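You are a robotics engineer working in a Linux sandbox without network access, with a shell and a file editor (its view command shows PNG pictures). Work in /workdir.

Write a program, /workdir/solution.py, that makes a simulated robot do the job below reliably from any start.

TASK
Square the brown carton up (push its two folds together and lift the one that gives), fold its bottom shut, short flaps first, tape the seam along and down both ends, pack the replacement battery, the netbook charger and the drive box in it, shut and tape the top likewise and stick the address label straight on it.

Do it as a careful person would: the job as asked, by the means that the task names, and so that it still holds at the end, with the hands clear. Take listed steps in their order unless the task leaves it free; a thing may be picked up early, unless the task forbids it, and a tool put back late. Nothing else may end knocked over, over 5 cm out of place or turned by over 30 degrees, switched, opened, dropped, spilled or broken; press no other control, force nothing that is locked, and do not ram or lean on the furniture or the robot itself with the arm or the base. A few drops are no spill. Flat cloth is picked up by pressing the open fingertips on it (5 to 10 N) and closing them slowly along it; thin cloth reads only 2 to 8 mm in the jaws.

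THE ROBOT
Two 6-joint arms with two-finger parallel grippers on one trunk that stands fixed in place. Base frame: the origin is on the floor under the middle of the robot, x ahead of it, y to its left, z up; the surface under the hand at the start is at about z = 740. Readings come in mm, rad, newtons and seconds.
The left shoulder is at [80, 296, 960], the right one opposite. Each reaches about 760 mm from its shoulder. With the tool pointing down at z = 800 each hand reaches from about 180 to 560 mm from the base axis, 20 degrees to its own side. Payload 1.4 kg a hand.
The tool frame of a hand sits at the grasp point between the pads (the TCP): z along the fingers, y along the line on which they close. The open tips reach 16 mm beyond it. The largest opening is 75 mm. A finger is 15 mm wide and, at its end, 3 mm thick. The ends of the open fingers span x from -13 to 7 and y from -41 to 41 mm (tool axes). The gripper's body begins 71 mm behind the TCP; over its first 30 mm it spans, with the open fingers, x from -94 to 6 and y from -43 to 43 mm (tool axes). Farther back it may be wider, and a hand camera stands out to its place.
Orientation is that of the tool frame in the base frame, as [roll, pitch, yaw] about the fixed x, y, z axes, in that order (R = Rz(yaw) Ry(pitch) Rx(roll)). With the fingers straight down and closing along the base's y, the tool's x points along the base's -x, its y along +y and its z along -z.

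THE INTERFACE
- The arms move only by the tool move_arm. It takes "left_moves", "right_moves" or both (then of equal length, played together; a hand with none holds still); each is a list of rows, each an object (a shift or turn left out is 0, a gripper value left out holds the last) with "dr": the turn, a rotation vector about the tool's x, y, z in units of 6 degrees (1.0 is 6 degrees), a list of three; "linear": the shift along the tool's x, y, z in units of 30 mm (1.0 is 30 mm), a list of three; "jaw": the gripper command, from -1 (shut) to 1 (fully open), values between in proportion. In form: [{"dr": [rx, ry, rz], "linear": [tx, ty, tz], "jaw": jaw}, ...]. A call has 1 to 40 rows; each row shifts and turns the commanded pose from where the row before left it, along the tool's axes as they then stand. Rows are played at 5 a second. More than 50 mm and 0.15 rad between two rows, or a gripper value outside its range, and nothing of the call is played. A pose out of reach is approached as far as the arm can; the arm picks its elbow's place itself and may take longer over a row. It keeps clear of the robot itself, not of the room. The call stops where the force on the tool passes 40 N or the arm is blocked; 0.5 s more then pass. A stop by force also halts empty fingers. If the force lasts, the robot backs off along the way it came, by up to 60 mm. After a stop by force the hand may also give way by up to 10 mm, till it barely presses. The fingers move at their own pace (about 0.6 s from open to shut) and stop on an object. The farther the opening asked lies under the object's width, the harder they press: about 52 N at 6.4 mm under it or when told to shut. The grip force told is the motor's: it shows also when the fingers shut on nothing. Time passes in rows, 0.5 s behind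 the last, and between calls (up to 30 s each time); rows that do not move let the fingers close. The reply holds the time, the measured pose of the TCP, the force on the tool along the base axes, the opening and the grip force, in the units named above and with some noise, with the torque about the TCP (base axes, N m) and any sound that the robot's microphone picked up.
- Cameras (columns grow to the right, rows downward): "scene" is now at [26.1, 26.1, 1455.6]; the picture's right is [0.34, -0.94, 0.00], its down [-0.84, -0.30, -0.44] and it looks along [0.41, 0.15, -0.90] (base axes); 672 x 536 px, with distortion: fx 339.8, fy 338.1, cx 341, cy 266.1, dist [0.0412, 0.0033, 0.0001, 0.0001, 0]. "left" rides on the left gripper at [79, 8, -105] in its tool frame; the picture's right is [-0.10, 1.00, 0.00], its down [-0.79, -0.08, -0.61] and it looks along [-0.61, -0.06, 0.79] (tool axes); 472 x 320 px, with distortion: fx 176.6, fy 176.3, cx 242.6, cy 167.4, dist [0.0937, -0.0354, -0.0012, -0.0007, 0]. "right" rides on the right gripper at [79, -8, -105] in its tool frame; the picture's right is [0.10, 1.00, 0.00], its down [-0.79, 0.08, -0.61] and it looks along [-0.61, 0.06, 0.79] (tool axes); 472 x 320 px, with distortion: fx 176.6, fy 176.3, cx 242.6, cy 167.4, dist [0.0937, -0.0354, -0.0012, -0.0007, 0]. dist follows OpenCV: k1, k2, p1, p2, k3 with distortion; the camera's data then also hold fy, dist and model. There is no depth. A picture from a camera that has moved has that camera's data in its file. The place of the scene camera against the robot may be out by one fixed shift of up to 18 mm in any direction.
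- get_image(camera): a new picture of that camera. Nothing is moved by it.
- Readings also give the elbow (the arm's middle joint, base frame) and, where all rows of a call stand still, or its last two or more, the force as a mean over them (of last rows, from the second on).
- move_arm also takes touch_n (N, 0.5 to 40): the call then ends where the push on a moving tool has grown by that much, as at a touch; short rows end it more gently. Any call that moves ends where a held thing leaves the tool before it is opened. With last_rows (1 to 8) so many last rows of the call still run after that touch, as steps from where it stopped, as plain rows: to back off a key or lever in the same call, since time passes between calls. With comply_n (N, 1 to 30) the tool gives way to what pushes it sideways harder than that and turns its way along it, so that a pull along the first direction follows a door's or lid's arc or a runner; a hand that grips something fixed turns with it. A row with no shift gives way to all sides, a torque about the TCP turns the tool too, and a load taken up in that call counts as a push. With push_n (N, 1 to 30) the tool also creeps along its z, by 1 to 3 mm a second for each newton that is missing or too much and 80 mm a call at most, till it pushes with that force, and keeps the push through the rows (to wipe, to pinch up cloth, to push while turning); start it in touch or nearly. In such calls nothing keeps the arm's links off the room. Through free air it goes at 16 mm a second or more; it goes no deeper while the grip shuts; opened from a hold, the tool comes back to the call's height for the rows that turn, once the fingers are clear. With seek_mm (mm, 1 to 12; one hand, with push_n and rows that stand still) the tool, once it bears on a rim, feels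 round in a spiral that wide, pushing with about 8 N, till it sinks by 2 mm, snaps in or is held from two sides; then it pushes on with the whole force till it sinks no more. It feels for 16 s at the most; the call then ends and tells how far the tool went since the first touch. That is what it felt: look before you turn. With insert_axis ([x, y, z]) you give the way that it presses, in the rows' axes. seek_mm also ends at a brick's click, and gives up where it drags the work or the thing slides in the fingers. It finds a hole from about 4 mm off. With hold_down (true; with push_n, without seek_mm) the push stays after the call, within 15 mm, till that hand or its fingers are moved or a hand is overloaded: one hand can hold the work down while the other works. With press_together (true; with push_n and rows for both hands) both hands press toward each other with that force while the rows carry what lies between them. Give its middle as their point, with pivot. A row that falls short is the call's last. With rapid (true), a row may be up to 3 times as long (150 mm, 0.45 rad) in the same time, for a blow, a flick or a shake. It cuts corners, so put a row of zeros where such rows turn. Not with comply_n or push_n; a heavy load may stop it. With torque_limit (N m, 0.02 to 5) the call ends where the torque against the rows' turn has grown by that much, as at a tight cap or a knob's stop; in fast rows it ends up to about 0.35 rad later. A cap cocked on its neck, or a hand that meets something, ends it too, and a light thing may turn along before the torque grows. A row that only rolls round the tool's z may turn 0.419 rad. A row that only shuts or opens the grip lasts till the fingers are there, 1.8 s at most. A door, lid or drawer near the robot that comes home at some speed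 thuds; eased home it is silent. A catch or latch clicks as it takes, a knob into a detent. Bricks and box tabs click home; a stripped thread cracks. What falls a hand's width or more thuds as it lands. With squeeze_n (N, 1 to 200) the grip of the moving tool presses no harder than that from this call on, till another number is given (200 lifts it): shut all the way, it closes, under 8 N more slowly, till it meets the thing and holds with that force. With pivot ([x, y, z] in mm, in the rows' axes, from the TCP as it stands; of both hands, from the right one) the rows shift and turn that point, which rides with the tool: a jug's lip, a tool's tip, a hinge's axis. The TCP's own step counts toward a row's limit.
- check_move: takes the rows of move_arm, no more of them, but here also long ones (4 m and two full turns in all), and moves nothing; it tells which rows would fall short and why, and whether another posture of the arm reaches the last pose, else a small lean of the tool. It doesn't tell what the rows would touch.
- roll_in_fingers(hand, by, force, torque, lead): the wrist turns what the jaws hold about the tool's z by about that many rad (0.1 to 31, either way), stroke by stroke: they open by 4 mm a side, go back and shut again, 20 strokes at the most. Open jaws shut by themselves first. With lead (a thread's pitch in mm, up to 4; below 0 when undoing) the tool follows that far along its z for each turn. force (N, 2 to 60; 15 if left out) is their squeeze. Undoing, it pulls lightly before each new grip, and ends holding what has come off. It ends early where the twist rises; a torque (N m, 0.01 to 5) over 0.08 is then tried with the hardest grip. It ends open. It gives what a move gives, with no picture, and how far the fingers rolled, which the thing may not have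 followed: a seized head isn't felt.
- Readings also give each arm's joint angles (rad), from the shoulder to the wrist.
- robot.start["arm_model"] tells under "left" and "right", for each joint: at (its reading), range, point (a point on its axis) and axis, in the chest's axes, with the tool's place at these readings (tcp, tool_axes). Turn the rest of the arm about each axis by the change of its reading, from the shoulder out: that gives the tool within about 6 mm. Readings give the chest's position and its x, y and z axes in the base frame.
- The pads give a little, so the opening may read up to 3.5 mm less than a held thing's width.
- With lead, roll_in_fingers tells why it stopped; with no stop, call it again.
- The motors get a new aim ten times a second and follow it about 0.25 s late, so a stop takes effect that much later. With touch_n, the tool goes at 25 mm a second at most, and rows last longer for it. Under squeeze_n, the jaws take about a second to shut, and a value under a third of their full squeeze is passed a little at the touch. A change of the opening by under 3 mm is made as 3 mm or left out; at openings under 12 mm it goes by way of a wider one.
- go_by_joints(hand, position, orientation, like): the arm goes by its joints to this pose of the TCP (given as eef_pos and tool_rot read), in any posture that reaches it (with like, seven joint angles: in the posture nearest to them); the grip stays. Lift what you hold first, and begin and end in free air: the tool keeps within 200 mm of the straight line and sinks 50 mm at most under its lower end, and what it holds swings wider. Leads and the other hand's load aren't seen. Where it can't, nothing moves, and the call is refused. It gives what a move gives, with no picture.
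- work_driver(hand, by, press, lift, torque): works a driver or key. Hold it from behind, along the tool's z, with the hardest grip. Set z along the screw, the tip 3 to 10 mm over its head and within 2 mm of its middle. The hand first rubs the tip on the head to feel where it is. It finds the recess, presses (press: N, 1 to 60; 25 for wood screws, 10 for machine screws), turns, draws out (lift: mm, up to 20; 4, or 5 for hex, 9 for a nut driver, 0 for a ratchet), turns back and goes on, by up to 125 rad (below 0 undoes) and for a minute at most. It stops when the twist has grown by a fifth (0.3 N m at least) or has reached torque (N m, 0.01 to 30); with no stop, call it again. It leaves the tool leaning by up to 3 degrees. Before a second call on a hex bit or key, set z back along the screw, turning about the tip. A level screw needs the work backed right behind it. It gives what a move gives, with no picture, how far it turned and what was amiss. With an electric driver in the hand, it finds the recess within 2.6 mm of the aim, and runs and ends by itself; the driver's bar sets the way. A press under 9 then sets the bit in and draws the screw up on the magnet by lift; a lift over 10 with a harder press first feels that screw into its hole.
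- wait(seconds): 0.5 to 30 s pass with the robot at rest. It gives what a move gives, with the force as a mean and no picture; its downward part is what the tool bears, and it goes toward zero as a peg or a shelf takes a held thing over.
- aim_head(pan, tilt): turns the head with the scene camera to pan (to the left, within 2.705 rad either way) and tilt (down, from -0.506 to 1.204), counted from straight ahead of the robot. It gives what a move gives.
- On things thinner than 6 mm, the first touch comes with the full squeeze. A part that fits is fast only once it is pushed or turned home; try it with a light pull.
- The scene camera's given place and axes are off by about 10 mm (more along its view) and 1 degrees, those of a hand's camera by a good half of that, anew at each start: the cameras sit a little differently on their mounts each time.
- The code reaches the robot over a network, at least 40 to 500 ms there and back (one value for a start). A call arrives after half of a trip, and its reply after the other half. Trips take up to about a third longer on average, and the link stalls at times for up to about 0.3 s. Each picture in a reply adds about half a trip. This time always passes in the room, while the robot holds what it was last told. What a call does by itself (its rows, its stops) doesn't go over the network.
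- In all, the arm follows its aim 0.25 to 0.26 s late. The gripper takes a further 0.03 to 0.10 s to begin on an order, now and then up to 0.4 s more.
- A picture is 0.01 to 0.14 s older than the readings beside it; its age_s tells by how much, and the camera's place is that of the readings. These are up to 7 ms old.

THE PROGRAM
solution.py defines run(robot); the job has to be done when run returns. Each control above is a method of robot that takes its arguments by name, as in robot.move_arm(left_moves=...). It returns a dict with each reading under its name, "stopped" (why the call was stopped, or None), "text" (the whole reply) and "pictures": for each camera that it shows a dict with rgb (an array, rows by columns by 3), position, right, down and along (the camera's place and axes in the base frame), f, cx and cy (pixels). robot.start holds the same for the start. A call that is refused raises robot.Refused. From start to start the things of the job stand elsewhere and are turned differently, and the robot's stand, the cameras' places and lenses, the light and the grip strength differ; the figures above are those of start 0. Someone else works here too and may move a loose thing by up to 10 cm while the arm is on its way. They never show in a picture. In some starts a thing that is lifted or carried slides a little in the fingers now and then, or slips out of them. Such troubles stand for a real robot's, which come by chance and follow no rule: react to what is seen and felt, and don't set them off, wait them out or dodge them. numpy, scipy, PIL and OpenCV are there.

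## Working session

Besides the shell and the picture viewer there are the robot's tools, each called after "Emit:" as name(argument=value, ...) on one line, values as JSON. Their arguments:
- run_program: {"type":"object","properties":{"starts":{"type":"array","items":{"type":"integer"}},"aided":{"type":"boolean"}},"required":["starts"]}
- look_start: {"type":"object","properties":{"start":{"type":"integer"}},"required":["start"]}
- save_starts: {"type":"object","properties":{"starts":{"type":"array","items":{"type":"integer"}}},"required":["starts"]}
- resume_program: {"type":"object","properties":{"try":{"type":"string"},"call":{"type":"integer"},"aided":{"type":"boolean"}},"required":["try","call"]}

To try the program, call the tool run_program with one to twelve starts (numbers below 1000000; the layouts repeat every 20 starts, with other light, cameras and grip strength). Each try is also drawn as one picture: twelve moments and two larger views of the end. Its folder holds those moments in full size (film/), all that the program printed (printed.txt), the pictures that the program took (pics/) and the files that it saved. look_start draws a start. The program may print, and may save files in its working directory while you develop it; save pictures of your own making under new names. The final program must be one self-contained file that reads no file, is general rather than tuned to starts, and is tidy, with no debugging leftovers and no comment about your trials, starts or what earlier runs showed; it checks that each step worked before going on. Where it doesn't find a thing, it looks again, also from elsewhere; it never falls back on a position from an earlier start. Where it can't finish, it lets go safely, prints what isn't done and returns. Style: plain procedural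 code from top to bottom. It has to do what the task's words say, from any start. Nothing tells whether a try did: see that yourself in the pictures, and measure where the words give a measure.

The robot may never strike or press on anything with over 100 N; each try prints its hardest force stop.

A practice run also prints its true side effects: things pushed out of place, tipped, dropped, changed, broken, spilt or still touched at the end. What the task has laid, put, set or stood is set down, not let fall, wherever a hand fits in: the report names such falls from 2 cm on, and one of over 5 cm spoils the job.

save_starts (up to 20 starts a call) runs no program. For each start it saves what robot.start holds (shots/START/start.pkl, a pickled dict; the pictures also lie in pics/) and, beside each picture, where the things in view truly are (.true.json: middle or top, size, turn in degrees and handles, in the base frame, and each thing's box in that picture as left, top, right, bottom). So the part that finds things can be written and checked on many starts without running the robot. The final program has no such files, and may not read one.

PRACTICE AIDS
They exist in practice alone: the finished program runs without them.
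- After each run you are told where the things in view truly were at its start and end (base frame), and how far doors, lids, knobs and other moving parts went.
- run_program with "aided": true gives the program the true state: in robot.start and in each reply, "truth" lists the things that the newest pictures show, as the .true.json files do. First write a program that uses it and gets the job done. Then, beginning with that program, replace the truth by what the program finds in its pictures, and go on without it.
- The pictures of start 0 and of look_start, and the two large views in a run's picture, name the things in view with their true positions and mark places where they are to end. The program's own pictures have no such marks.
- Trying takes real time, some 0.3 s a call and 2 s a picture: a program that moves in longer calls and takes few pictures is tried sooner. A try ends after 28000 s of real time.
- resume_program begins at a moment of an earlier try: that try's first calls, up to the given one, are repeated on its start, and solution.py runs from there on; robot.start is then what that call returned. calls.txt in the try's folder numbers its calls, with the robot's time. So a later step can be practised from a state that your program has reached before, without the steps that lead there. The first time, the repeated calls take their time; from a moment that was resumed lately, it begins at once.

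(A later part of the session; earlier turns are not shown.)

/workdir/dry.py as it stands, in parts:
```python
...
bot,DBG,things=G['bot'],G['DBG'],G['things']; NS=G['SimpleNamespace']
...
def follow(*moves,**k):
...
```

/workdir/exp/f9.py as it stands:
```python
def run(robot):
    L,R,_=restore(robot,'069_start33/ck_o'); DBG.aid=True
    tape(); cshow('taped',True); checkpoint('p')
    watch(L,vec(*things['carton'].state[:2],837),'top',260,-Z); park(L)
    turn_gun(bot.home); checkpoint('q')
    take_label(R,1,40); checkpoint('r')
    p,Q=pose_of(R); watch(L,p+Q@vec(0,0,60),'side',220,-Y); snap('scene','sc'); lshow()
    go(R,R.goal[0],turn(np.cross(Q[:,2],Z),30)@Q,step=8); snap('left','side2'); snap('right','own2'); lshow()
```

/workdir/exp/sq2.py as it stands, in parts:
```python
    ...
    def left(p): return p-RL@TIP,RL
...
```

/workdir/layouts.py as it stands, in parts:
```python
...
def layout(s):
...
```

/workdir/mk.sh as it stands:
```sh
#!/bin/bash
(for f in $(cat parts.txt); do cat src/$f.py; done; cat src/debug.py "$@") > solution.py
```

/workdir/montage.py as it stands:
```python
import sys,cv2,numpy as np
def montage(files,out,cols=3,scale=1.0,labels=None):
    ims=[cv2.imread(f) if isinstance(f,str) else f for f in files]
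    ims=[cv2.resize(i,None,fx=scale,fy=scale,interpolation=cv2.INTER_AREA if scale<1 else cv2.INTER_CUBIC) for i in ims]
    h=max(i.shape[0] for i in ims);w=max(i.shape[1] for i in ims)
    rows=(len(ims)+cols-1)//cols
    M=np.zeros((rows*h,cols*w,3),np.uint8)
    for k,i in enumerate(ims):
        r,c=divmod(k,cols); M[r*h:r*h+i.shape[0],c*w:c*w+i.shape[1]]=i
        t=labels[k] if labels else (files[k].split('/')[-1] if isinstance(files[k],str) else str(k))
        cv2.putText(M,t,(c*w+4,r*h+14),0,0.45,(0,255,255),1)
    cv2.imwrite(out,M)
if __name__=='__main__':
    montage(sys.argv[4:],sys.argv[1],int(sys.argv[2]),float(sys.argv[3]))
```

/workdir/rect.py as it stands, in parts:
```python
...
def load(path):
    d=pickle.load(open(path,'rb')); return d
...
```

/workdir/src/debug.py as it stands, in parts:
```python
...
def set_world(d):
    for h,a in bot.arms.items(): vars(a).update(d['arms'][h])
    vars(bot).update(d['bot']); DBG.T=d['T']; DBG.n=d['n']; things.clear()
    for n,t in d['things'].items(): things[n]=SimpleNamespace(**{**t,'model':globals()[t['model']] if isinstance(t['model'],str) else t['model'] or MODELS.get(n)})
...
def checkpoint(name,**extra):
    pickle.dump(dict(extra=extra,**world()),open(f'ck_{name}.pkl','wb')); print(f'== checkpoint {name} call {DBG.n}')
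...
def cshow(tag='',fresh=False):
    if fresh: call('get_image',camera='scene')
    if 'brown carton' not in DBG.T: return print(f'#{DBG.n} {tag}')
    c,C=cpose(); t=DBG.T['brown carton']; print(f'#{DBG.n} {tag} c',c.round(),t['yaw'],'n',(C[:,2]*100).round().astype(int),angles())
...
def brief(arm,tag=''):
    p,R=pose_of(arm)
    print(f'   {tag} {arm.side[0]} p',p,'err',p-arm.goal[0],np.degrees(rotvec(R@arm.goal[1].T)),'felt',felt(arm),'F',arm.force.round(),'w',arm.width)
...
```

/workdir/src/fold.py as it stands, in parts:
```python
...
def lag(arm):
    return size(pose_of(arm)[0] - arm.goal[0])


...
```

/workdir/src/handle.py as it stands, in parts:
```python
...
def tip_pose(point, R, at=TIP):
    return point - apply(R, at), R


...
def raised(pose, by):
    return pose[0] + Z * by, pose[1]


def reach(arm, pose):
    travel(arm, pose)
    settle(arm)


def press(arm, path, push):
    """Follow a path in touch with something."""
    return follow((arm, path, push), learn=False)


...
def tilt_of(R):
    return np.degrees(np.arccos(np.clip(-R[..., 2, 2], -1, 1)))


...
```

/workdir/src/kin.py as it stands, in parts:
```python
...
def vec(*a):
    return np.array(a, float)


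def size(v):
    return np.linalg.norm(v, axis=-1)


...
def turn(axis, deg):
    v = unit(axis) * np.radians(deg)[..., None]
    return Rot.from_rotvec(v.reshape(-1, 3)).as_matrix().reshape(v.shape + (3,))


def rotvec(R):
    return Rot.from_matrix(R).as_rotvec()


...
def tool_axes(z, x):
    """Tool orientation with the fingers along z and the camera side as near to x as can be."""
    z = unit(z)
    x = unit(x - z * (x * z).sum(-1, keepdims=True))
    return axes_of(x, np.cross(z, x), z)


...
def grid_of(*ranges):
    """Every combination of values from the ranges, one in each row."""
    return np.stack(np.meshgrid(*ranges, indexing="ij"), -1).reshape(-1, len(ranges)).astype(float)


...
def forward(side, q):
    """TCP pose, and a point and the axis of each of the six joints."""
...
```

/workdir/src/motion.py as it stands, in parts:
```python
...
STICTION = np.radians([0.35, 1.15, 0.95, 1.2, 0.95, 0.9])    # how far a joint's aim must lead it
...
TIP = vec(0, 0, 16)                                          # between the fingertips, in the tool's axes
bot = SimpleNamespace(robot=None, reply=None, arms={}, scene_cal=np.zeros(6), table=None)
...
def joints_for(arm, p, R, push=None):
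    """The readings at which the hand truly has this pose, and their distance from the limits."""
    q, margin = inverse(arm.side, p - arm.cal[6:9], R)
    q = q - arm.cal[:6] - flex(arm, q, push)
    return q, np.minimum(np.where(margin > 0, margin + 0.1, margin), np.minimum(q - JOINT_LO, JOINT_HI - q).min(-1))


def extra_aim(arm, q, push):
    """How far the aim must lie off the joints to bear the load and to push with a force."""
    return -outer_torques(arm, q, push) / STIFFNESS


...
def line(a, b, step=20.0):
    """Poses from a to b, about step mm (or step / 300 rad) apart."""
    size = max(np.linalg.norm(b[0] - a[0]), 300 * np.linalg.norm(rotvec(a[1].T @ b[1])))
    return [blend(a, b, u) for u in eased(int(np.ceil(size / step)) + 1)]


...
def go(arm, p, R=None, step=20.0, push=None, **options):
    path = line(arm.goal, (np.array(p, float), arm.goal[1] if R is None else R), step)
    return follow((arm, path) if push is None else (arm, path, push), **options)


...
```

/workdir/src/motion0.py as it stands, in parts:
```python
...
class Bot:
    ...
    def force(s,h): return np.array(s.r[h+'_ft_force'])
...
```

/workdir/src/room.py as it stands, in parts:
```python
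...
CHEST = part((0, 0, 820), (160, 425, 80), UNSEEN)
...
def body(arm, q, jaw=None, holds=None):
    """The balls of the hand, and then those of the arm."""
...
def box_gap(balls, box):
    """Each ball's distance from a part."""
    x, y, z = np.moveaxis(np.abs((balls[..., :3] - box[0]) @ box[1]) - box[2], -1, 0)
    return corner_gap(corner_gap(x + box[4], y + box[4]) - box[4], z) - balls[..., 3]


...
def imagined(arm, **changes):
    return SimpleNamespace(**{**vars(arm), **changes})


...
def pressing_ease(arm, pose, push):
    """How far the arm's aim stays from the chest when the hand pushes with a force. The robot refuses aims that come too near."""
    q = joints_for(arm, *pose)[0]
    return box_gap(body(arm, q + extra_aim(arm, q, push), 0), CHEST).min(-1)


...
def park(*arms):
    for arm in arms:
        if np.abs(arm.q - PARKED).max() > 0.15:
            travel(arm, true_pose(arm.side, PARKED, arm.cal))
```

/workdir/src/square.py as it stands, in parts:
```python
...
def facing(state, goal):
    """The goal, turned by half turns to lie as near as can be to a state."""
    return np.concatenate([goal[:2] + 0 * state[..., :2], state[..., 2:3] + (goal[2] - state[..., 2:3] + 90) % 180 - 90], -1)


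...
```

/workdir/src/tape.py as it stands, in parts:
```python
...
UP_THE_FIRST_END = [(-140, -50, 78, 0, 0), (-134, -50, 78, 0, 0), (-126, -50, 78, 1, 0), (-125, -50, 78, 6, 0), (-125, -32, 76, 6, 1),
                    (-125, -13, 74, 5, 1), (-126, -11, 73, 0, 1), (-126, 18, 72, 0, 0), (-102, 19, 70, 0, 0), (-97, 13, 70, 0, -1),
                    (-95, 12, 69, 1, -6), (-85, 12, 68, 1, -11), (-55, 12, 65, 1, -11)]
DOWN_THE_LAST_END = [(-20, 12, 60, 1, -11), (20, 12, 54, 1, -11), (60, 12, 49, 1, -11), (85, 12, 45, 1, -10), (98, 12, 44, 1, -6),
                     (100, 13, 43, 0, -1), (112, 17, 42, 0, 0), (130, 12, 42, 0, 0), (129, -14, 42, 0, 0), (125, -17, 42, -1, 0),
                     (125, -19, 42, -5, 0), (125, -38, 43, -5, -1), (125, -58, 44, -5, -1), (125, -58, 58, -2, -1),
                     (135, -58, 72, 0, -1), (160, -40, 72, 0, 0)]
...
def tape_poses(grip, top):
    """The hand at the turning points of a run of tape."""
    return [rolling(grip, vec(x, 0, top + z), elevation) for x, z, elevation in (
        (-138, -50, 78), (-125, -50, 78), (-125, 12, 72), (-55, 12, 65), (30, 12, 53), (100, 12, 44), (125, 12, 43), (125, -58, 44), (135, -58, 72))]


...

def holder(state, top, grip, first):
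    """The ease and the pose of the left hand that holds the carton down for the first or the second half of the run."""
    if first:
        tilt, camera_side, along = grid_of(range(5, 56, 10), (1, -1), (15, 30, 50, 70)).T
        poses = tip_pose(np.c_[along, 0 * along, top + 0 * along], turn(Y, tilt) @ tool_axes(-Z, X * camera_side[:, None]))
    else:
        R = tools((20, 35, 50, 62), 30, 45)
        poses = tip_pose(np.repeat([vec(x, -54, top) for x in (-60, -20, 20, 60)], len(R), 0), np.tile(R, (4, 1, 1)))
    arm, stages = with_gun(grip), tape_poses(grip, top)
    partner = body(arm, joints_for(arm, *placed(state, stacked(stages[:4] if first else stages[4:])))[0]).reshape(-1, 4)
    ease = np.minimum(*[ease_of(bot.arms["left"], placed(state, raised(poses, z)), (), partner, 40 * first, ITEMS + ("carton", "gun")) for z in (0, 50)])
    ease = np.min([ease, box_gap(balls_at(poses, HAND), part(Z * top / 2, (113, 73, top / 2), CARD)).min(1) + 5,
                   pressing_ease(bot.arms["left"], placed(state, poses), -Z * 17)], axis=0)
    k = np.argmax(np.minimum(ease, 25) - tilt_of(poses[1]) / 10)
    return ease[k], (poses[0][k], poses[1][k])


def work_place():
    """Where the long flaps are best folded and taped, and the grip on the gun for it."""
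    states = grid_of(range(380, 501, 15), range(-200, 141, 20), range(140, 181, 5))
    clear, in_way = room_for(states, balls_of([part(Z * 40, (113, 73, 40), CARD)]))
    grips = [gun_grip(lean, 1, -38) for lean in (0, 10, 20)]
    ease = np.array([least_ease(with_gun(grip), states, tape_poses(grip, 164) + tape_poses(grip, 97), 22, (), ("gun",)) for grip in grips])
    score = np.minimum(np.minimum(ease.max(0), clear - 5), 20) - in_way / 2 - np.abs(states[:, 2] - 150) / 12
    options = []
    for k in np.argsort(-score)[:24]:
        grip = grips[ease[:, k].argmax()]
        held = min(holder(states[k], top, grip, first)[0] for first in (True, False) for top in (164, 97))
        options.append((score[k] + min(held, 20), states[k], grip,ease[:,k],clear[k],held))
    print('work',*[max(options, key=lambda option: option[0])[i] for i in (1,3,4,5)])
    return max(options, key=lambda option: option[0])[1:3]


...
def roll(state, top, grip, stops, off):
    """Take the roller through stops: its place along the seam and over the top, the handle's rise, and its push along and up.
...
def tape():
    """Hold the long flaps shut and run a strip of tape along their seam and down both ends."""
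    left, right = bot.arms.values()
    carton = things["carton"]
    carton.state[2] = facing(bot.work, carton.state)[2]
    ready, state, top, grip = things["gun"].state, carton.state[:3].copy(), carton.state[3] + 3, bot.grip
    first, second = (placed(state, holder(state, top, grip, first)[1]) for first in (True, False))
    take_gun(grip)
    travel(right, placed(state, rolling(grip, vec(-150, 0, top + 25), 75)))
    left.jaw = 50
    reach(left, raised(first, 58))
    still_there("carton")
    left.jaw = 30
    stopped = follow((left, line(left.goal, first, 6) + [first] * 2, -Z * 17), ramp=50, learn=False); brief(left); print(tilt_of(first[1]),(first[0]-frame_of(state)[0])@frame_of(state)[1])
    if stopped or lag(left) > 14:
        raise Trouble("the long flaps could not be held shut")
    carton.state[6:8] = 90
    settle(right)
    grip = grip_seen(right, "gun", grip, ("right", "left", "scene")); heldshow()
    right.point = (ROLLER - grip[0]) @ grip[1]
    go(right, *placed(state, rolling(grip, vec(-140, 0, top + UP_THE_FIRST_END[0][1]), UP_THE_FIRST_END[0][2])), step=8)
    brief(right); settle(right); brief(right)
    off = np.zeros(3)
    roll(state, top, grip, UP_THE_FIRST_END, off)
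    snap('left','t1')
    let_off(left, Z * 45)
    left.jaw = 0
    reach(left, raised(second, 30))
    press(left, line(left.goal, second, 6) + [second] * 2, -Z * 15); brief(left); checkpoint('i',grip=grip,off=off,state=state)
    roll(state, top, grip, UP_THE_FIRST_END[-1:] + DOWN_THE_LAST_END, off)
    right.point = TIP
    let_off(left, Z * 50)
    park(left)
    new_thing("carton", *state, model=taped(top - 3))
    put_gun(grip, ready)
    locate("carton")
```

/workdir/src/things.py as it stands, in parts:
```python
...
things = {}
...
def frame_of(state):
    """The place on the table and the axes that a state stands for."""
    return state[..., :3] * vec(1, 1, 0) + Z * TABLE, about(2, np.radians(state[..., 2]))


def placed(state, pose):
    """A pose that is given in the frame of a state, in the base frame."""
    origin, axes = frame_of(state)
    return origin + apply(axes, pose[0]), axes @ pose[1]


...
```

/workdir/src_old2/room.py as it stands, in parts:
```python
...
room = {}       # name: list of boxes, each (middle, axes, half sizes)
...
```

```bash
cd /workdir && cat > t24.py <<'E'
from off import *
import pickle
set_world(pickle.load(open('/workdir/runs/069_start33/ck_o.pkl','rb')))
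state=things['carton'].state[:3].copy(); state[2]=facing(bot.work,state)[2]
arm=L
for cs in (1,-1):
  for along in (15,30,50,70):
    for tilt in (25,35,45,55):
        pose=placed(state,tip_pose(vec(along,0,97),turn(Y,tilt)@tool_axes(-Z,X*cs)))
        q,m=joints_for(arm,*pose,-Z*17); a=q+extra_aim(arm,q,-Z*17)
        if m<0: continue
        b=body(imagined(arm,cal=np.zeros(15)),a,30,()); g=box_gap(b,CHEST); k=g.argmin()
        print(cs,along,tilt,'q',np.degrees(q).round(),'gap %.0f'%g[k],k,b[k].round(),'mine %.0f'%pressing_ease(arm,pose,-Z*17))
print(holder(state,97,bot.grip,True), arm.cal[6:9],np.degrees(arm.cal[:6]))
E
python t24.py; cat src/kin.py | sed -n 40,114p
```

```text
1 15 25 q [ 42.  32.  95.  32. 103.  30.] gap 63 19 [244.  62. 884.  21.] mine 67
1 15 35 q [ 44.  26. 107.  17. 109.  29.] gap 38 19 [219.  78. 862.  21.] mine 42
1 15 45 q [ 46.  23. 119.   1. 114.  28.] gap 19 19 [200.  94. 834.  21.] mine 24
1 15 55 q [ 49.  22. 129. -17. 120.  26.] gap 8 19 [189. 108. 803.  21.] mine 14
1 30 25 q [ 43.  30.  99.  31. 104.  31.] gap 49 19 [230.  66. 885.  21.] mine 53
1 30 35 q [ 45.  24. 111.  16. 109.  31.] gap 24 19 [205.  82. 864.  21.] mine 28
1 30 45 q [ 48.  21. 122.   0. 115.  29.] gap 6 19 [187.  98. 836.  21.] mine 11
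1 30 55 q [ 50.  20. 131. -18. 121.  27.] gap -4 19 [177. 112. 805.  21.] mine 1
1 50 25 q [ 44.  26. 104.  30. 104.  32.] gap 31 19 [212.  71. 888.  21.] mine 34
1 50 35 q [ 47.  21. 115.  15. 110.  32.] gap 6 19 [187.  87. 866.  21.] mine 10
1 50 45 q [ 50.  18. 126.  -0. 116.  31.] gap -11 19 [170. 103. 838.  21.] mine -7
1 50 55 q [ 52.  17. 135. -18. 123.  29.] gap -21 19 [160. 117. 807.  21.] mine -15
1 70 25 q [ 46.  23. 109.  28. 105.  34.] gap 12 19 [193.  76. 890.  21.] mine 15
1 70 35 q [ 49.  18. 120.  15. 111.  34.] gap -11 19 [170.  92. 868.  21.] mine -8
1 70 45 q [ 52.  15. 130.  -0. 118.  33.] gap -28 19 [153. 107. 840.  21.] mine -24
1 70 55 q [ 55.  15. 139. -18. 124.  30.] gap -37 19 [144. 121. 809.  21.] mine -32
(np.float64(-2.823119964204224), (array([ 43.1,   0. , 106.2]), array([[ 0.6,  0. , -0.8],
       [ 0. , -1. ,  0. ],
       [-0.8,  0. , -0.6]]))) [-3.5  5.2  6.2] [-0.8  0.6 -0.5 -0.8 -1.4 -2.7]
    return np.swapaxes(R, -1, -2)


def apply(R, v):
    return (R @ np.asarray(v, float)[..., None])[..., 0]


def axes_of(*columns):
    return np.stack(np.broadcast_arrays(*columns), -1)


def tool_axes(z, x):
    """Tool orientation with the fingers along z and the camera side as near to x as can be."""
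    z = unit(z)
    x = unit(x - z * (x * z).sum(-1, keepdims=True))
    return axes_of(x, np.cross(z, x), z)


def stacked(poses):
    return np.array([p for p, _ in poses]), np.array([R for _, R in poses])


def grid_of(*ranges):
    """Every combination of values from the ranges, one in each row."""
    return np.stack(np.meshgrid(*ranges, indexing="ij"), -1).reshape(-1, len(ranges)).astype(float)


def about(k, angle):
    """Rotation about the k-th axis, by an angle in rad."""
    i, j = (k + 1) % 3, (k + 2) % 3
    R = np.zeros(np.shape(angle) + (3, 3))
    R[..., k, k], R[..., i, i], R[..., j, i] = 1, np.cos(angle), np.sin(angle)
    R[..., j, j], R[..., i, j] = R[..., i, i], -R[..., j, i]
    return R


def wrap(a):
    return (a + np.pi) % (2 * np.pi) - np.pi


def forward(side, q):
    """TCP pose, and a point and the axis of each of the six joints."""
    s, q = 1 if side == "left" else -1, np.moveaxis(q, -1, 0)
    R = about(2, -s * q[0])
    p = vec(60, 300 * s, 960) + 0 * R[..., 0]
    pts, axes = [p], [-s * R[..., 2]]
    for step, a in ((vec(20, 0, 0), q[1]), (vec(0, 0, 264), q[2] - np.pi / 2), (vec(245, 0, 60), q[3])):
        p, R = p + R @ step, R @ about(1, a)
        pts.append(p)
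        axes.append(R[..., 1])
    p = p + R @ vec(74, 0, 0)
    axes.append(s * R[..., 2])
    R = R @ about(2, s * (q[4] - np.pi / 2))
    axes.append(-s * R[..., 0])
    R = R @ about(0, -s * q[5])
    return p + R @ vec(166.3, 0, -44), R @ TOOL0, np.stack(pts + [p, p], -2), np.stack(axes, -2)


def inverse(side, p, R):
    """Joint angles for a TCP pose and their least distance from a limit in rad (negative: out of reach)."""
    s = 1 if side == "left" else -1
    wx, wy, wz = np.moveaxis(p - R @ vec(44, 0, 166.3) - vec(60, 300 * s, 960), -1, 0)
    yaw = np.arctan2(wy, wx)
    H = about(2, -yaw) @ R @ TOOL0.T
    pitch = np.arctan2(-H[..., 2, 0], H[..., 0, 0])
    swing = np.arcsin(np.clip(H[..., 1, 0], -1, 1))
    K = back(about(1, pitch) @ about(2, swing)) @ H
    roll = np.arctan2(K[..., 2, 1], K[..., 1, 1])
    r, h = np.hypot(wx, wy) - 20 - 74 * np.cos(pitch), wz + 74 * np.sin(pitch)
    a, b, d = 264.0, np.hypot(245, 60), np.hypot(r, h)
    bend = np.arccos(np.clip((d * d - a * a - b * b) / (2 * a * b), -1, 1))
    q2 = np.arctan2(r, h) - np.arctan2(b * np.sin(bend), a + b * np.cos(bend))
    q3 = bend + np.arctan2(60, 245)
    q = np.stack([-s * yaw, q2, q3, wrap(pitch - q2 - q3 + np.pi / 2), np.pi / 2 + s * swing, -s * roll], -1)
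    return q, np.minimum(np.minimum(q - JOINT_LO, JOINT_HI - q).min(-1), (a + b - d) / 100)
```

```bash
cd /workdir && python - <<'E'
s=open('src/tape.py').read()
s=s.replace('''        tilt, camera_side, along = grid_of(range(5, 56, 10), (1, -1), (15, 30, 50, 70)).T
        poses = tip_pose(np.c_[along, 0 * along, top + 0 * along], turn(Y, tilt) @ tool_axes(-Z, X * camera_side[:, None]))
''','''        tilt, swing, camera_side, along = grid_of(range(25, 56, 10), range(-45, 16, 15), (1, -1), (15, 35, 55, 75)).T
        poses = tip_pose(np.c_[along, 0 * along, top + 0 * along], turn(Z, swing) @ turn(Y, tilt) @ tool_axes(-Z, X * camera_side[:, None]))
''')
s=s.replace('''    left.jaw = 50
    reach(left, raised(first, 58))''','''    straddle = 1 / abs(first[1][:, 1] @ frame_of(state)[1][:, 1])
    left.jaw = 50 * straddle
    reach(left, raised(first, 58))''')
s=s.replace('''    left.jaw = 30
''','''    left.jaw = 30 * straddle
''').replace("ramp=50, learn=False)","ramp=50 * straddle, learn=False)")
s=s.replace('''    k = np.argmax(np.minimum(ease, 25) - tilt_of(poses[1]) / 10)''','''    k = np.argmax(np.minimum(ease, 22) - tilt_of(poses[1]) / 10 - first * 6 * np.abs(poses[1][:, 0, 1]))''')
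open('src/tape.py','w').write(s)
E
cat > t24.py <<'E'
from off import *
exec(open('layouts.py').read())
import pickle
def sh(state,grip):
    for top in (164,97):
        for first in (True,False):
            e,(p,Q)=holder(state,top,grip,first); print('  ',top,first,round(e),(p+Q@TIP).round(),Q[:,2].round(1),Q[:,0].round(1))
set_world(pickle.load(open('/workdir/runs/069_start33/ck_o.pkl','rb')))
state=things['carton'].state[:3].copy(); state[2]=facing(bot.work,state)[2]; sh(state,bot.grip)
for s in (0,12):
    layout(s); t=time.time(); W,g=work_place(); print(time.time()-t); sh(W,g)
E
python t24.py
```

```text
   164 True 17 [ 75.   0. 164.] [-0.5  0.5 -0.7] [ 0.5 -0.5 -0.7]
   164 False 27 [-60. -54. 164.] [-0.4  0.7 -0.6] [ 0.8 -0.  -0.5]
   97 True 17 [75.  0. 97.] [-0.5  0.5 -0.7] [ 0.5 -0.5 -0.7]
   97 False 36 [-60. -54.  97.] [ 0.   0.8 -0.6] [0.  0.6 0.8]
work [440.  80. 165.] [-1.   6.3 15.6] 38.78729188950785 27.139880424461495
25.473671197891235
   164 True 34 [ 75.   0. 164.] [-0.6  0.6 -0.6] [ 0.4 -0.4 -0.8]
   164 False 27 [-60. -54. 164.] [-0.4  0.7 -0.6] [ 0.8 -0.  -0.5]
   97 True 32 [75.  0. 97.] [-0.6  0.6 -0.6] [ 0.4 -0.4 -0.8]
   97 False 27 [-60. -54.  97.] [-0.4  0.7 -0.6] [ 0.8 -0.  -0.5]
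work [425.  60. 170.] [-56.9   6.2  14.9] 25.403245982381264 16.8772460262754
25.965742349624634
   164 True 17 [ 75.   0. 164.] [-0.5  0.5 -0.7] [ 0.5 -0.5 -0.7]
   164 False 27 [-60. -54. 164.] [-0.4  0.7 -0.6] [ 0.8 -0.  -0.5]
   97 True 17 [75.  0. 97.] [-0.5  0.5 -0.7] [ 0.5 -0.5 -0.7]
   97 False 33 [-60. -54.  97.] [ 0.   0.8 -0.6] [0.  0.6 0.8]
```

```bash
cd /workdir && sed -i 's/np.minimum(ease, 22) - tilt_of(poses\[1\]) \/ 10 - first \* 6 \*/np.minimum(ease, 15) - tilt_of(poses[1]) \/ 10 - first * 8 */; s/for k in np.argsort(-score)\[:24\]:/for k in np.argsort(-score)[:12]:/; s/options.append((score\[k\] + min(held, 20)/options.append((score[k] + min(held, 15)/' src/tape.py && python t24.py && ./mk.sh exp/f9.py && timeout 500 python dry.py 2>&1 | grep -v "^   (" | tail -6 | cut -c1-200
```

```text
   164 True 17 [ 75.   0. 164.] [-0.5  0.5 -0.7] [ 0.5 -0.5 -0.7]
   164 False 18 [-60. -54. 164.] [ 0.   0.8 -0.6] [0.  0.6 0.8]
   97 True 17 [75.  0. 97.] [-0.5  0.5 -0.7] [ 0.5 -0.5 -0.7]
   97 False 14 [-60. -54.  97.] [ 0.   0.6 -0.8] [0.  0.8 0.6]
work [440.  80. 165.] [-1.   6.3 15.6] 38.78729188950785 16.981113117062407
14.90197491645813
   164 True 19 [ 75.   0. 164.] [-0.6  0.4 -0.7] [ 0.6 -0.4 -0.7]
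   164 False 27 [-60. -54. 164.] [-0.4  0.7 -0.6] [ 0.8 -0.  -0.5]
   97 True 17 [75.  0. 97.] [-0.5  0.5 -0.7] [ 0.5 -0.5 -0.7]
   97 False 27 [-60. -54.  97.] [-0.4  0.7 -0.6] [ 0.8 -0.  -0.5]
work [425.  60. 170.] [-56.9   6.2  14.9] 25.403245982381264 15.138574213004176
16.314977407455444
   164 True 17 [ 75.   0. 164.] [-0.5  0.5 -0.7] [ 0.5 -0.5 -0.7]
   164 False 27 [-60. -54. 164.] [-0.4  0.7 -0.6] [ 0.8 -0.  -0.5]
   97 True 17 [75.  0. 97.] [-0.5  0.5 -0.7] [ 0.5 -0.5 -0.7]
   97 False 15 [-60. -54.  97.] [ 0.   0.6 -0.8] [ 0.7 -0.6 -0.4]
   !! 870 ['roll', 'tape', 'run'] ['r'] margin 47 trunk 97 arms 2 fixed 94 
   !! 871 ['roll', 'tape', 'run'] ['r'] margin 37 trunk 97 arms 7 fixed 96 
take gun right 21.5
   !! 908 ['go', 'take_label', 'run'] ['r'] margin 39 trunk 99 arms 99 fixed 1 
   !! 909 ['go', 'take_label', 'run'] ['r'] margin 43 trunk 99 arms 99 fixed 1 
dry end, calls 915 cpu 2
```

Emit:
resume_program(try="069_start33", call=846, aided=true)

```text
start 33: the program crashed; ended at 1889 s after 16 calls; force stops 1, the hardest at 45 N; side effects: spares carton front top is still touched; tape gun is still touched; tape gun does not stay where it was left; picture: runs/071_start33/film.png
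truly, at the start (base frame, mm): brown carton middle [249.0, 105.0, 742.0], turned -74.0 degrees; replacement battery middle [371.0, 323.0, 749.0], turned 168.0 degrees; brown carton inside top [211.0, 94.0, 813.0], turned -74.0 degrees; netbook charger middle [498.0, 48.0, 754.0], turned 109.0 degrees; drive box middle [516.0, 206.0, 751.0], turned 175.0 degrees; address label middle [506.0, -178.0, 815.0], turned -98.0 degrees; brown carton back wall middle [287.0, -30.0, 751.0], turned to 178.0 degrees (shut 90.0, open 0.0); brown carton back bottom flap middle [209.0, -52.0, 751.0], turned to 0.0 degrees (shut 90.0, open 0.0); brown carton back top flap middle [366.0, -8.0, 751.0], turned to 0.0 degrees (shut 90.0, open 0.0); brown carton left top flap middle [313.0, 165.0, 748.0], turned to 0.0 degrees (shut 90.0, open 0.0); brown carton front bottom flap middle [171.0, 83.0, 742.0], turned to 0.0 degrees (shut 90.0, open 0.0); brown carton left wall middle [238.0, 143.0, 748.0], turned to 2.0 degrees (shut 90.0, open 0.0); brown carton front top flap middle [328.0, 127.0, 742.0], turned to 0.0 degrees (shut 90.0, open 0.0); brown carton left bottom flap middle [164.0, 122.0, 748.0], turned to 0.0 degrees (shut 90.0, open 0.0); label feeder middle [531.0, -182.0, 777.0], turned -98.0 degrees; red tape gun middle [460.0, -357.0, 769.0], turned 2.0 degrees
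truly, at the end (base frame, mm): netbook charger middle [487.0, 8.0, 761.0], turned 169.0 degrees; address label middle [506.0, -178.0, 815.0], turned -98.0 degrees; brown carton left top flap middle [356.0, 22.0, 829.0], turned to 89.8 degrees (shut 90.0, open 0.0); red tape gun middle [572.0, -24.0, 1016.0], turned -10.0 degrees; brown carton left wall middle [321.0, 28.0, 787.0], turned to 88.7 degrees (shut 90.0, open 0.0); brown carton front top flap middle [436.0, 43.0, 833.0], turned to 90.1 degrees (shut 90.0, open 0.0); brown carton back top flap middle [424.0, -36.0, 855.0], turned to 51.9 degrees (shut 90.0, open 0.0); brown carton back wall middle [419.0, -64.0, 787.0], turned to 91.3 degrees (shut 90.0, open 0.0); brown carton right top flap middle [505.0, -8.0, 829.0], turned to 89.8 degrees (shut 90.0, open 0.0); carton leaflet middle [699.0, 118.0, 873.0], turned -92.0 degrees; label feeder middle [531.0, -182.0, 777.0], turned -98.0 degrees
truly, parts that move: brown carton back wall turns from 90 (shut) to 0 (open) degrees: 178 at the start, 91.3 to 178 on the way, 91.3 at the end; brown carton back bottom flap turns from 90 (shut) to 0 (open) degrees: 0 at the start, 0 to 0 on the way, 0 at the end; brown carton back top flap turns from 90 (shut) to 0 (open) degrees: 0 at the start, 0 to 51.9 on the way, 51.9 at the end; brown carton left top flap turns from 90 (shut) to 0 (open) degrees: 0 at the start, 0 to 89.8 on the way, 89.8 at the end; brown carton front bottom flap turns from 90 (shut) to 0 (open) degrees: 0 at the start, 0 to 0 on the way, 0 at the end; brown carton left wall turns from 90 (shut) to 0 (open) degrees: 2 at the start, 2 to 88.7 on the way, 88.7 at the end; brown carton front top flap turns from 90 (shut) to 0 (open) degrees: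 0 at the start, 0 to 90.1 on the way, 90.1 at the end; brown carton left bottom flap turns from 90 (shut) to 0 (open) degrees: 0 at the start, 0 to 0 on the way, 0 at the end
take gun right 21.8
   fit carton scene 0.64 0.70 [424.5  14.3 169.6  94.   82.3  88.3  46.7  51.   -2.3]
  [862] STOP stopped in row 13 (left hand): the force on the tool passed its limit at 45 N (the readings are from after the stop); the commanded pose is now the measured one
    l p [337.7  56.3 853.2] err [-4.9  4.7 -5. ] [1.3 1.4 0.2] felt [ 0. -0. -0.] F [-1.  0.  2.] w 48.3
45.00000000000001 [ 83.   -8.  108.3]
Traceback (most recent call last):
  File "solution.py", line 2182, in run
    tape(); cshow('taped',True); checkpoint('p')
    ~~~~^^
  File "solution.py", line 1850, in tape
    raise Trouble("the long flaps could not be held shut")
<run_path>.Trouble: the long flaps could not be held shut
```

```bash
cd /workdir && python - <<'E'
s=open('src/tape.py').read()
s=s.replace('''        tilt, swing, camera_side, along = grid_of(range(25, 56, 10), range(-45, 16, 15), (1, -1), (15, 35, 55, 75)).T
        poses = tip_pose(np.c_[along, 0 * along, top + 0 * along], turn(Z, swing) @ turn(Y, tilt) @ tool_axes(-Z, X * camera_side[:, None]))
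''','''        tilt, camera_side, along = grid_of(range(15, 61, 5), (1, -1), range(0, 81, 10)).T
        poses = tip_pose(np.c_[along, 0 * along, top + 0 * along], turn(Y, tilt) @ tool_axes(-Z, X * camera_side[:, None]))
''')
s=s.replace('''    straddle = 1 / abs(first[1][:, 1] @ frame_of(state)[1][:, 1])
    left.jaw = 50 * straddle
''','''    left.jaw = 50
''').replace("30 * straddle","30").replace("50 * straddle","50").replace(" - first * 8 * np.abs(poses[1][:, 0, 1])","")
s=s.replace("stages[:4] if first else stages[4:]","stages[:4] if first else stages[3:]")
s=s.replace("(-55, 12, 65), (30, 12, 53)","(-85, 12, 68), (-30, 12, 61), (30, 12, 53)")
s=s.replace(", (-85, 12, 68, 1, -11), (-55, 12, 65, 1, -11)]",", (-85, 12, 68, 1, -11)]").replace("DOWN_THE_LAST_END = [(-20, 12, 60, 1, -11)","DOWN_THE_LAST_END = [(-55, 12, 65, 1, -11), (-20, 12, 60, 1, -11)")
open('src/tape.py','w').write(s)
E
python t24.py
```

```text
   164 True 15 [ 70.   0. 164.] [-0.6  0.  -0.8] [ 0.8  0.  -0.6]
   164 False -4 [-60. -54. 164.] [ 0.   0.8 -0.6] [0.  0.6 0.8]
   97 True 15 [10.  0. 97.] [-0.8  0.  -0.6] [ 0.6  0.  -0.8]
   97 False -4 [-60. -54.  97.] [ 0.   0.8 -0.6] [0.  0.6 0.8]
work [440.  60. 165.] [-50.8   6.3  15.6] 31.764908474243793 -4.1670439800401375
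16.904515266418457
   164 True 24 [ 80.   0. 164.] [-0.6  0.  -0.8] [ 0.8  0.  -0.6]
   164 False -4 [-60. -54. 164.] [-0.4  0.8 -0.5] [0.4 0.6 0.6]
   97 True 16 [20.  0. 97.] [-0.8  0.  -0.6] [ 0.6  0.  -0.8]
   97 False -4 [-60. -54.  97.] [ 0.   0.8 -0.6] [0.  0.6 0.8]
work [425.  60. 170.] [-56.9   6.2  14.9] 25.403245982381264 -3.9804524327817745
19.79529571533203
   164 True 20 [ 80.   0. 164.] [-0.6  0.  -0.8] [ 0.8  0.  -0.6]
   164 False -4 [-60. -54. 164.] [ 0.   0.8 -0.6] [0.  0.6 0.8]
   97 True 17 [ 0.  0. 97.] [-0.9  0.  -0.5] [ 0.5  0.  -0.9]
   97 False -4 [-60. -54.  97.] [ 0.   0.8 -0.6] [0.  0.6 0.8]
```

```bash
cd /workdir && python - <<'E'
s=open('src/tape.py').read()
s=s.replace("stages[:4] if first else stages[3:]","stages[:4] if first else stages[5:]").replace("(30, 12, 53), (100","(20, 12, 54), (100")
s=s.replace("DOWN_THE_LAST_END = [(-55, 12, 65, 1, -11), (-20, 12, 60, 1, -11), (20, 12, 54, 1, -11), (60,","ALONG_THE_TOP = [(-55, 12, 65, 1, -11), (-20, 12, 60, 1, -11), (20, 12, 54, 1, -11)]\nDOWN_THE_LAST_END = [(60,")
s=s.replace("for x in (-60, -20, 20, 60)]","for x in (-85, -60, -30, 0)]")
s=s.replace('''    left.jaw = 0
    reach(left, raised(second, 30))''','''    left.jaw = 0
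    park(left)
    roll(state, top, grip, UP_THE_FIRST_END[-1:] + ALONG_THE_TOP, off)
    reach(left, raised(second, 30))''')
s=s.replace("UP_THE_FIRST_END[-1:] + DOWN_THE_LAST_END","ALONG_THE_TOP[-1:] + DOWN_THE_LAST_END")
s=s.replace('''    stopped = follow((left, line(left.goal, first, 6) + [first] * 2, -Z * 17)''','''    stopped = follow((left, line(left.goal, first, 6) + [first] * 2, -Z * 16)''').replace("-Z * 17)], axis=0)","-Z * 16)], axis=0)")
open('src/tape.py','w').write(s)
E
python t24.py;  ./mk.sh exp/f9.py && timeout 500 python dry.py 2>&1 | grep -v "^   (" | tail -6 | cut -c1-200
```

```text
   164 True 15 [ 70.   0. 164.] [-0.6  0.  -0.8] [ 0.8  0.  -0.6]
   164 False 19 [-85. -54. 164.] [-0.3  0.5 -0.8] [ 0.9 -0.1 -0.4]
   97 True 15 [10.  0. 97.] [-0.8  0.  -0.6] [ 0.6  0.  -0.8]
   97 False 21 [-85. -54.  97.] [ 0.   0.6 -0.8] [0.  0.8 0.6]
work [440.  80. 165.] [-1.   6.3 15.6] 38.78729188950785 17.693208067453327
13.444206237792969
   164 True 24 [ 80.   0. 164.] [-0.6  0.  -0.8] [ 0.8  0.  -0.6]
   164 False 31 [-85. -54. 164.] [-0.4  0.7 -0.6] [ 0.8 -0.  -0.5]
   97 True 18 [20.  0. 97.] [-0.8  0.  -0.6] [ 0.6  0.  -0.8]
   97 False 19 [-85. -54.  97.] [-0.3  0.5 -0.8] [ 0.9 -0.1 -0.4]
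work [425. 100. 175.] [-52.6   6.2  15. ] 60.44177006231328 16.852871832549425
16.13700032234192
   164 True 23 [ 80.   0. 164.] [-0.6  0.  -0.8] [ 0.8  0.  -0.6]
   164 False 19 [-85. -54. 164.] [-0.3  0.5 -0.8] [ 0.9 -0.1 -0.4]
   97 True 17 [ 0.  0. 97.] [-0.9  0.  -0.5] [ 0.5  0.  -0.9]
   97 False 20 [-85. -54.  97.] [ 0.   0.3 -0.9] [0.  0.9 0.3]
take gun right 21.5
55.00000000000001 [ 23.1  -0.  106.2]
take gun right 21.5
   !! 909 ['go', 'take_label', 'run'] ['r'] margin 39 trunk 99 arms 99 fixed 1 
   !! 910 ['go', 'take_label', 'run'] ['r'] margin 43 trunk 99 arms 99 fixed 1 
dry end, calls 916 cpu 2
```

Emit:
resume_program(try="069_start33", call=846, aided=true)

```text
start 33: the program crashed; ended at 1897 s after 19 calls; force stops 0; side effects: spares carton back top is still touched; tape gun is still touched; spares carton front top is still touched; tape gun does not stay where it was left; picture: runs/072_start33/film.png
truly, at the start (base frame, mm): brown carton middle [249.0, 105.0, 742.0], turned -74.0 degrees; replacement battery middle [371.0, 323.0, 749.0], turned 168.0 degrees; brown carton inside top [211.0, 94.0, 813.0], turned -74.0 degrees; netbook charger middle [498.0, 48.0, 754.0], turned 109.0 degrees; drive box middle [516.0, 206.0, 751.0], turned 175.0 degrees; address label middle [506.0, -178.0, 815.0], turned -98.0 degrees; brown carton back wall middle [287.0, -30.0, 751.0], turned to 178.0 degrees (shut 90.0, open 0.0); brown carton back bottom flap middle [209.0, -52.0, 751.0], turned to 0.0 degrees (shut 90.0, open 0.0); brown carton back top flap middle [366.0, -8.0, 751.0], turned to 0.0 degrees (shut 90.0, open 0.0); brown carton left top flap middle [313.0, 165.0, 748.0], turned to 0.0 degrees (shut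 90.0, open 0.0); brown carton front bottom flap middle [171.0, 83.0, 742.0], turned to 0.0 degrees (shut 90.0, open 0.0); brown carton left wall middle [238.0, 143.0, 748.0], turned to 2.0 degrees (shut 90.0, open 0.0); brown carton front top flap middle [328.0, 127.0, 742.0], turned to 0.0 degrees (shut 90.0, open 0.0); brown carton left bottom flap middle [164.0, 122.0, 748.0], turned to 0.0 degrees (shut 90.0, open 0.0); label feeder middle [531.0, -182.0, 777.0], turned -98.0 degrees; red tape gun middle [460.0, -357.0, 769.0], turned 2.0 degrees
truly, at the end (base frame, mm): address label middle [506.0, -178.0, 815.0], turned -98.0 degrees; brown carton back top flap middle [418.0, -23.0, 840.0], turned to 79.4 degrees (shut 90.0, open 0.0); brown carton front top flap middle [429.0, 49.0, 836.0], turned to 85.1 degrees (shut 90.0, open 0.0); red tape gun middle [573.0, -25.0, 1011.0], turned -11.0 degrees; brown carton left top flap middle [349.0, 28.0, 829.0], turned to 89.4 degrees (shut 90.0, open 0.0); brown carton back wall middle [411.0, -58.0, 787.0], turned to 91.3 degrees (shut 90.0, open 0.0); brown carton left wall middle [314.0, 34.0, 787.0], turned to 88.7 degrees (shut 90.0, open 0.0); label feeder middle [531.0, -182.0, 777.0], turned -98.0 degrees; carton leaflet middle [699.0, 118.0, 873.0], turned -92.0 degrees
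truly, parts that move: brown carton back wall turns from 90 (shut) to 0 (open) degrees: 178 at the start, 91.3 to 178 on the way, 91.3 at the end; brown carton back bottom flap turns from 90 (shut) to 0 (open) degrees: 0 at the start, 0 to 0 on the way, 0 at the end; brown carton back top flap turns from 90 (shut) to 0 (open) degrees: 0 at the start, 0 to 82.4 on the way, 79.4 at the end; brown carton left top flap turns from 90 (shut) to 0 (open) degrees: 0 at the start, 0 to 89.5 on the way, 89.4 at the end; brown carton front bottom flap turns from 90 (shut) to 0 (open) degrees: 0 at the start, 0 to 0 on the way, 0 at the end; brown carton left wall turns from 90 (shut) to 0 (open) degrees: 2 at the start, 2 to 88.7 on the way, 88.7 at the end; brown carton front top flap turns from 90 (shut) to 0 (open) degrees: 0 at the start, 0 to 85.1 on the way, 85.1 at the end; brown carton left bottom flap turns from 90 (shut) to 0 (open) degrees: 0 at the start, 0 to 0 on the way, 0 at the end
take gun right 21.8
  [865] STOP stopped in row 14 (left hand): the arm was blocked (hand on something outside); the commanded pose is now the measured one
    l p [408.7   9.3 855.7] err [-5.4  3.7 -8. ] [ 1.6  1.8 -0.5] felt [ 0. -0. -0.] F [ 0. -1.  3.] w 29.4
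55.00000000000001 [ 23.1  -0.  106.2]
Traceback (most recent call last):
  File "solution.py", line 2184, in run
    tape(); cshow('taped',True); checkpoint('p')
    ~~~~^^
  File "solution.py", line 1850, in tape
    raise Trouble("the long flaps could not be held shut")
<run_path>.Trouble: the long flaps could not be held shut
```

```bash
cd /workdir && cat > t25.py <<'E'
from off import *
import pickle
set_world(pickle.load(open('/workdir/runs/069_start33/ck_o.pkl','rb')))
state=things['carton'].state[:3].copy(); state[2]=facing(bot.work,state)[2]
arm=L
for top,along,tilt,f in ((97,10,55,16),(97,10,55,12),(97,30,55,17),(97,40,45,16),(97,50,35,16),(164,70,35,17),(164,50,45,17),(164,50,55,17)):
        pose=placed(state,tip_pose(vec(along,0,top),turn(Y,tilt)@tool_axes(-Z,X)))
        q,m=joints_for(arm,*pose,-Z*f); e=extra_aim(arm,q,-Z*f); a,b=forward('left',q),forward('left',q+e+np.sign(e)*STICTION)
        print(top,along,tilt,f,(b[0]-a[0]).round(),size(b[0]-a[0]).round(),np.degrees(size(rotvec(a[1].T@b[1]))).round(),np.degrees(e).round())
E
python t25.py; grep -h "blocked" runs/*/printed.txt | cut -c1-140 | sort | uniq -c | sort -rn | head; grep -l "blocked" runs/*/printed.txt | tr '\n' ' '; grep -B1 -A1 "checkpoint i" runs/058_start33/printed.txt | cut -c1-170
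```

```text
97 10 55 16 [-80.  68. -88.] 137.0 27.0 [-0.  5.  4. 14. -5. -0.]
97 10 55 12 [-61.  51. -75.] 109.0 21.0 [-0.  4.  3. 10. -3. -0.]
97 30 55 17 [-81.  72. -87.] 139.0 27.0 [-0.  5.  4. 14. -5. -0.]
97 40 45 16 [-73.  61. -72.] 120.0 23.0 [-0.  5.  4. 11. -4. -0.]
97 50 35 16 [-65.  51. -62.] 103.0 20.0 [-0.  5.  3.  8. -3.  0.]
164 70 35 17 [-61.  48. -65.] 101.0 20.0 [-0.  5.  4.  8. -4.  0.]
164 50 45 17 [-70.  59. -78.] 121.0 25.0 [-0.  5.  4. 11. -5. -0.]
164 50 55 17 [-73.  67. -90.] 133.0 27.0 [-0.  5.  4. 14. -6. -0.]
      1   [90] STOP stopped in row 11 (left hand): the arm was blocked (hand on something outside); the commanded pose is now the measured one
      1   [865] STOP stopped in row 14 (left hand): the arm was blocked (hand on something outside); the commanded pose is now the measured one
      1   [762] STOP stopped in row 4 (right hand): the arm was blocked (hand on something outside); the commanded pose is now the measured one
      1   [727] STOP stopped in row 3 (left hand): the arm was blocked (forearm on something outside); the commanded pose is now the measured one
      1   [713] STOP stopped in row 4 (left hand): the arm was blocked (hand on something outside); the commanded pose is now the measured one
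      1   [664] STOP stopped in row 3 (left hand): the arm was blocked (forearm on something outside); the commanded pose is now the measured one
      1   [28] stopped in row 7 (right hand): the arm was blocked (hand on something outside); the commanded pose is now the measured one
      1   [28] STOP stopped in row 7 (right hand): the arm was blocked (hand on something outside); the commanded pose is now the measured one
      1   [192] STOP stopped in row 3 (right hand): the arm was blocked; the commanded pose is now the measured one
      1   [14] STOP stopped in row 6 (right hand): the arm was blocked; the commanded pose is now the measured one
runs/008_start3/printed.txt runs/009_start3/printed.txt runs/034_start3/printed.txt runs/047_start33/printed.txt runs/061_start33/printed.txt runs/063_start33/printed.txt runs/072_start33/printed.txt     l p [492.5  81.9 922.8] err [ 6.4 -1.4  8.5] [-1.1 -1.8  0.5] felt [ -1.    0.1 -15.9] w 0.0
== checkpoint i call 444
  [445] heard: rip
```

```bash
cd /workdir && python - <<'E'
s=open('src/tape.py').read()
s=s.replace('''pressing_ease(bot.arms["left"], placed(state, poses), -Z * 16)]''','''pressing_ease(bot.arms["left"], placed(state, poses), holding_push(top))]''')
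s=s.replace('''def holder(state''','''def holding_push(top):
    """The empty carton needs more to stay in its place than the packed one."""
    return -Z * (16 if top > 120 else 13)


def holder(state''')
a=s.index("    left.jaw = 30\n"); b=s.index("    if stopped or lag(left)")
s=s[:a]+'''    go(left, *raised(first, 36), step=8)
    left.jaw = 30
    stopped = follow((left, line(left.goal, first, 5), -Z * 7), ramp=50, learn=False) or press(left, [first] * 5, holding_push(top)); brief(left); print(tilt_of(first[1]),(first[0]-frame_of(state)[0])@frame_of(state)[1]); cshow('held',DBG.aid)
'''+s[b:]
s=s.replace('''    press(left, line(left.goal, second, 6) + [second] * 2, -Z * 15); brief(left); checkpoint('i',grip=grip,off=off,state=state)''','''    go(left, *second, step=6, learn=False)
    press(left, [second] * 5, holding_push(top)); brief(left)''')
open('src/tape.py','w').write(s)
s=open('src/room.py').read()
s=s.replace('''    """How far the arm's aim stays from the chest when the hand pushes with a force. The robot refuses aims that come too near."""
    q = joints_for(arm, *pose)[0]
    return box_gap(body(arm, q + extra_aim(arm, q, push), 0), CHEST).min(-1)''','''    """How well the hand can push with a force: the robot refuses an aim that is near its chest or far from its joints."""
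    q = joints_for(arm, *pose)[0]
    lead = extra_aim(arm, q, push)
    return np.minimum(box_gap(body(arm, q + lead, 0), CHEST).min(-1), 15 * (12.5 - np.degrees(np.abs(lead).max(-1))))''')
open('src/room.py','w').write(s)
E
python t24.py;  ./mk.sh exp/f9.py && timeout 500 python dry.py 2>&1 | grep -v "^   (" | tail -6 | cut -c1-200
```

```text
   164 True 15 [ 70.   0. 164.] [-0.6  0.  -0.8] [ 0.8  0.  -0.6]
   164 False 19 [-85. -54. 164.] [-0.3  0.5 -0.8] [ 0.9 -0.1 -0.4]
   97 True 15 [40.  0. 97.] [-0.7  0.  -0.7] [ 0.7  0.  -0.7]
   97 False 21 [-85. -54.  97.] [ 0.   0.6 -0.8] [0.  0.8 0.6]
work [440.  80. 165.] [-1.   6.3 15.6] 38.78729188950785 19.13870193246629
13.712669134140015
   164 True 24 [ 80.   0. 164.] [-0.6  0.  -0.8] [ 0.8  0.  -0.6]
   164 False 31 [-85. -54. 164.] [-0.4  0.7 -0.6] [ 0.8 -0.  -0.5]
   97 True 20 [40.  0. 97.] [-0.7  0.  -0.7] [ 0.7  0.  -0.7]
   97 False 19 [-85. -54.  97.] [-0.3  0.5 -0.8] [ 0.9 -0.1 -0.4]
work [425.  80. 175.] [-57.    6.2  15. ] 54.63228625667407 15.345148287061122
13.104631662368774
   164 True 15 [ 70.   0. 164.] [-0.6  0.  -0.8] [ 0.8  0.  -0.6]
   164 False 19 [-85. -54. 164.] [-0.3  0.5 -0.8] [ 0.9 -0.1 -0.4]
   97 True 17 [20.  0. 97.] [-0.8  0.  -0.6] [ 0.6  0.  -0.8]
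   97 False 20 [-85. -54.  97.] [ 0.   0.3 -0.9] [0.  0.9 0.3]
take gun right 21.5
45.00000000000001 [ 51.3   0.  108.3]
take gun right 21.5
   !! 912 ['go', 'take_label', 'run'] ['r'] margin 39 trunk 99 arms 99 fixed 1 
   !! 913 ['go', 'take_label', 'run'] ['r'] margin 43 trunk 99 arms 99 fixed 1 
dry end, calls 919 cpu 2
```

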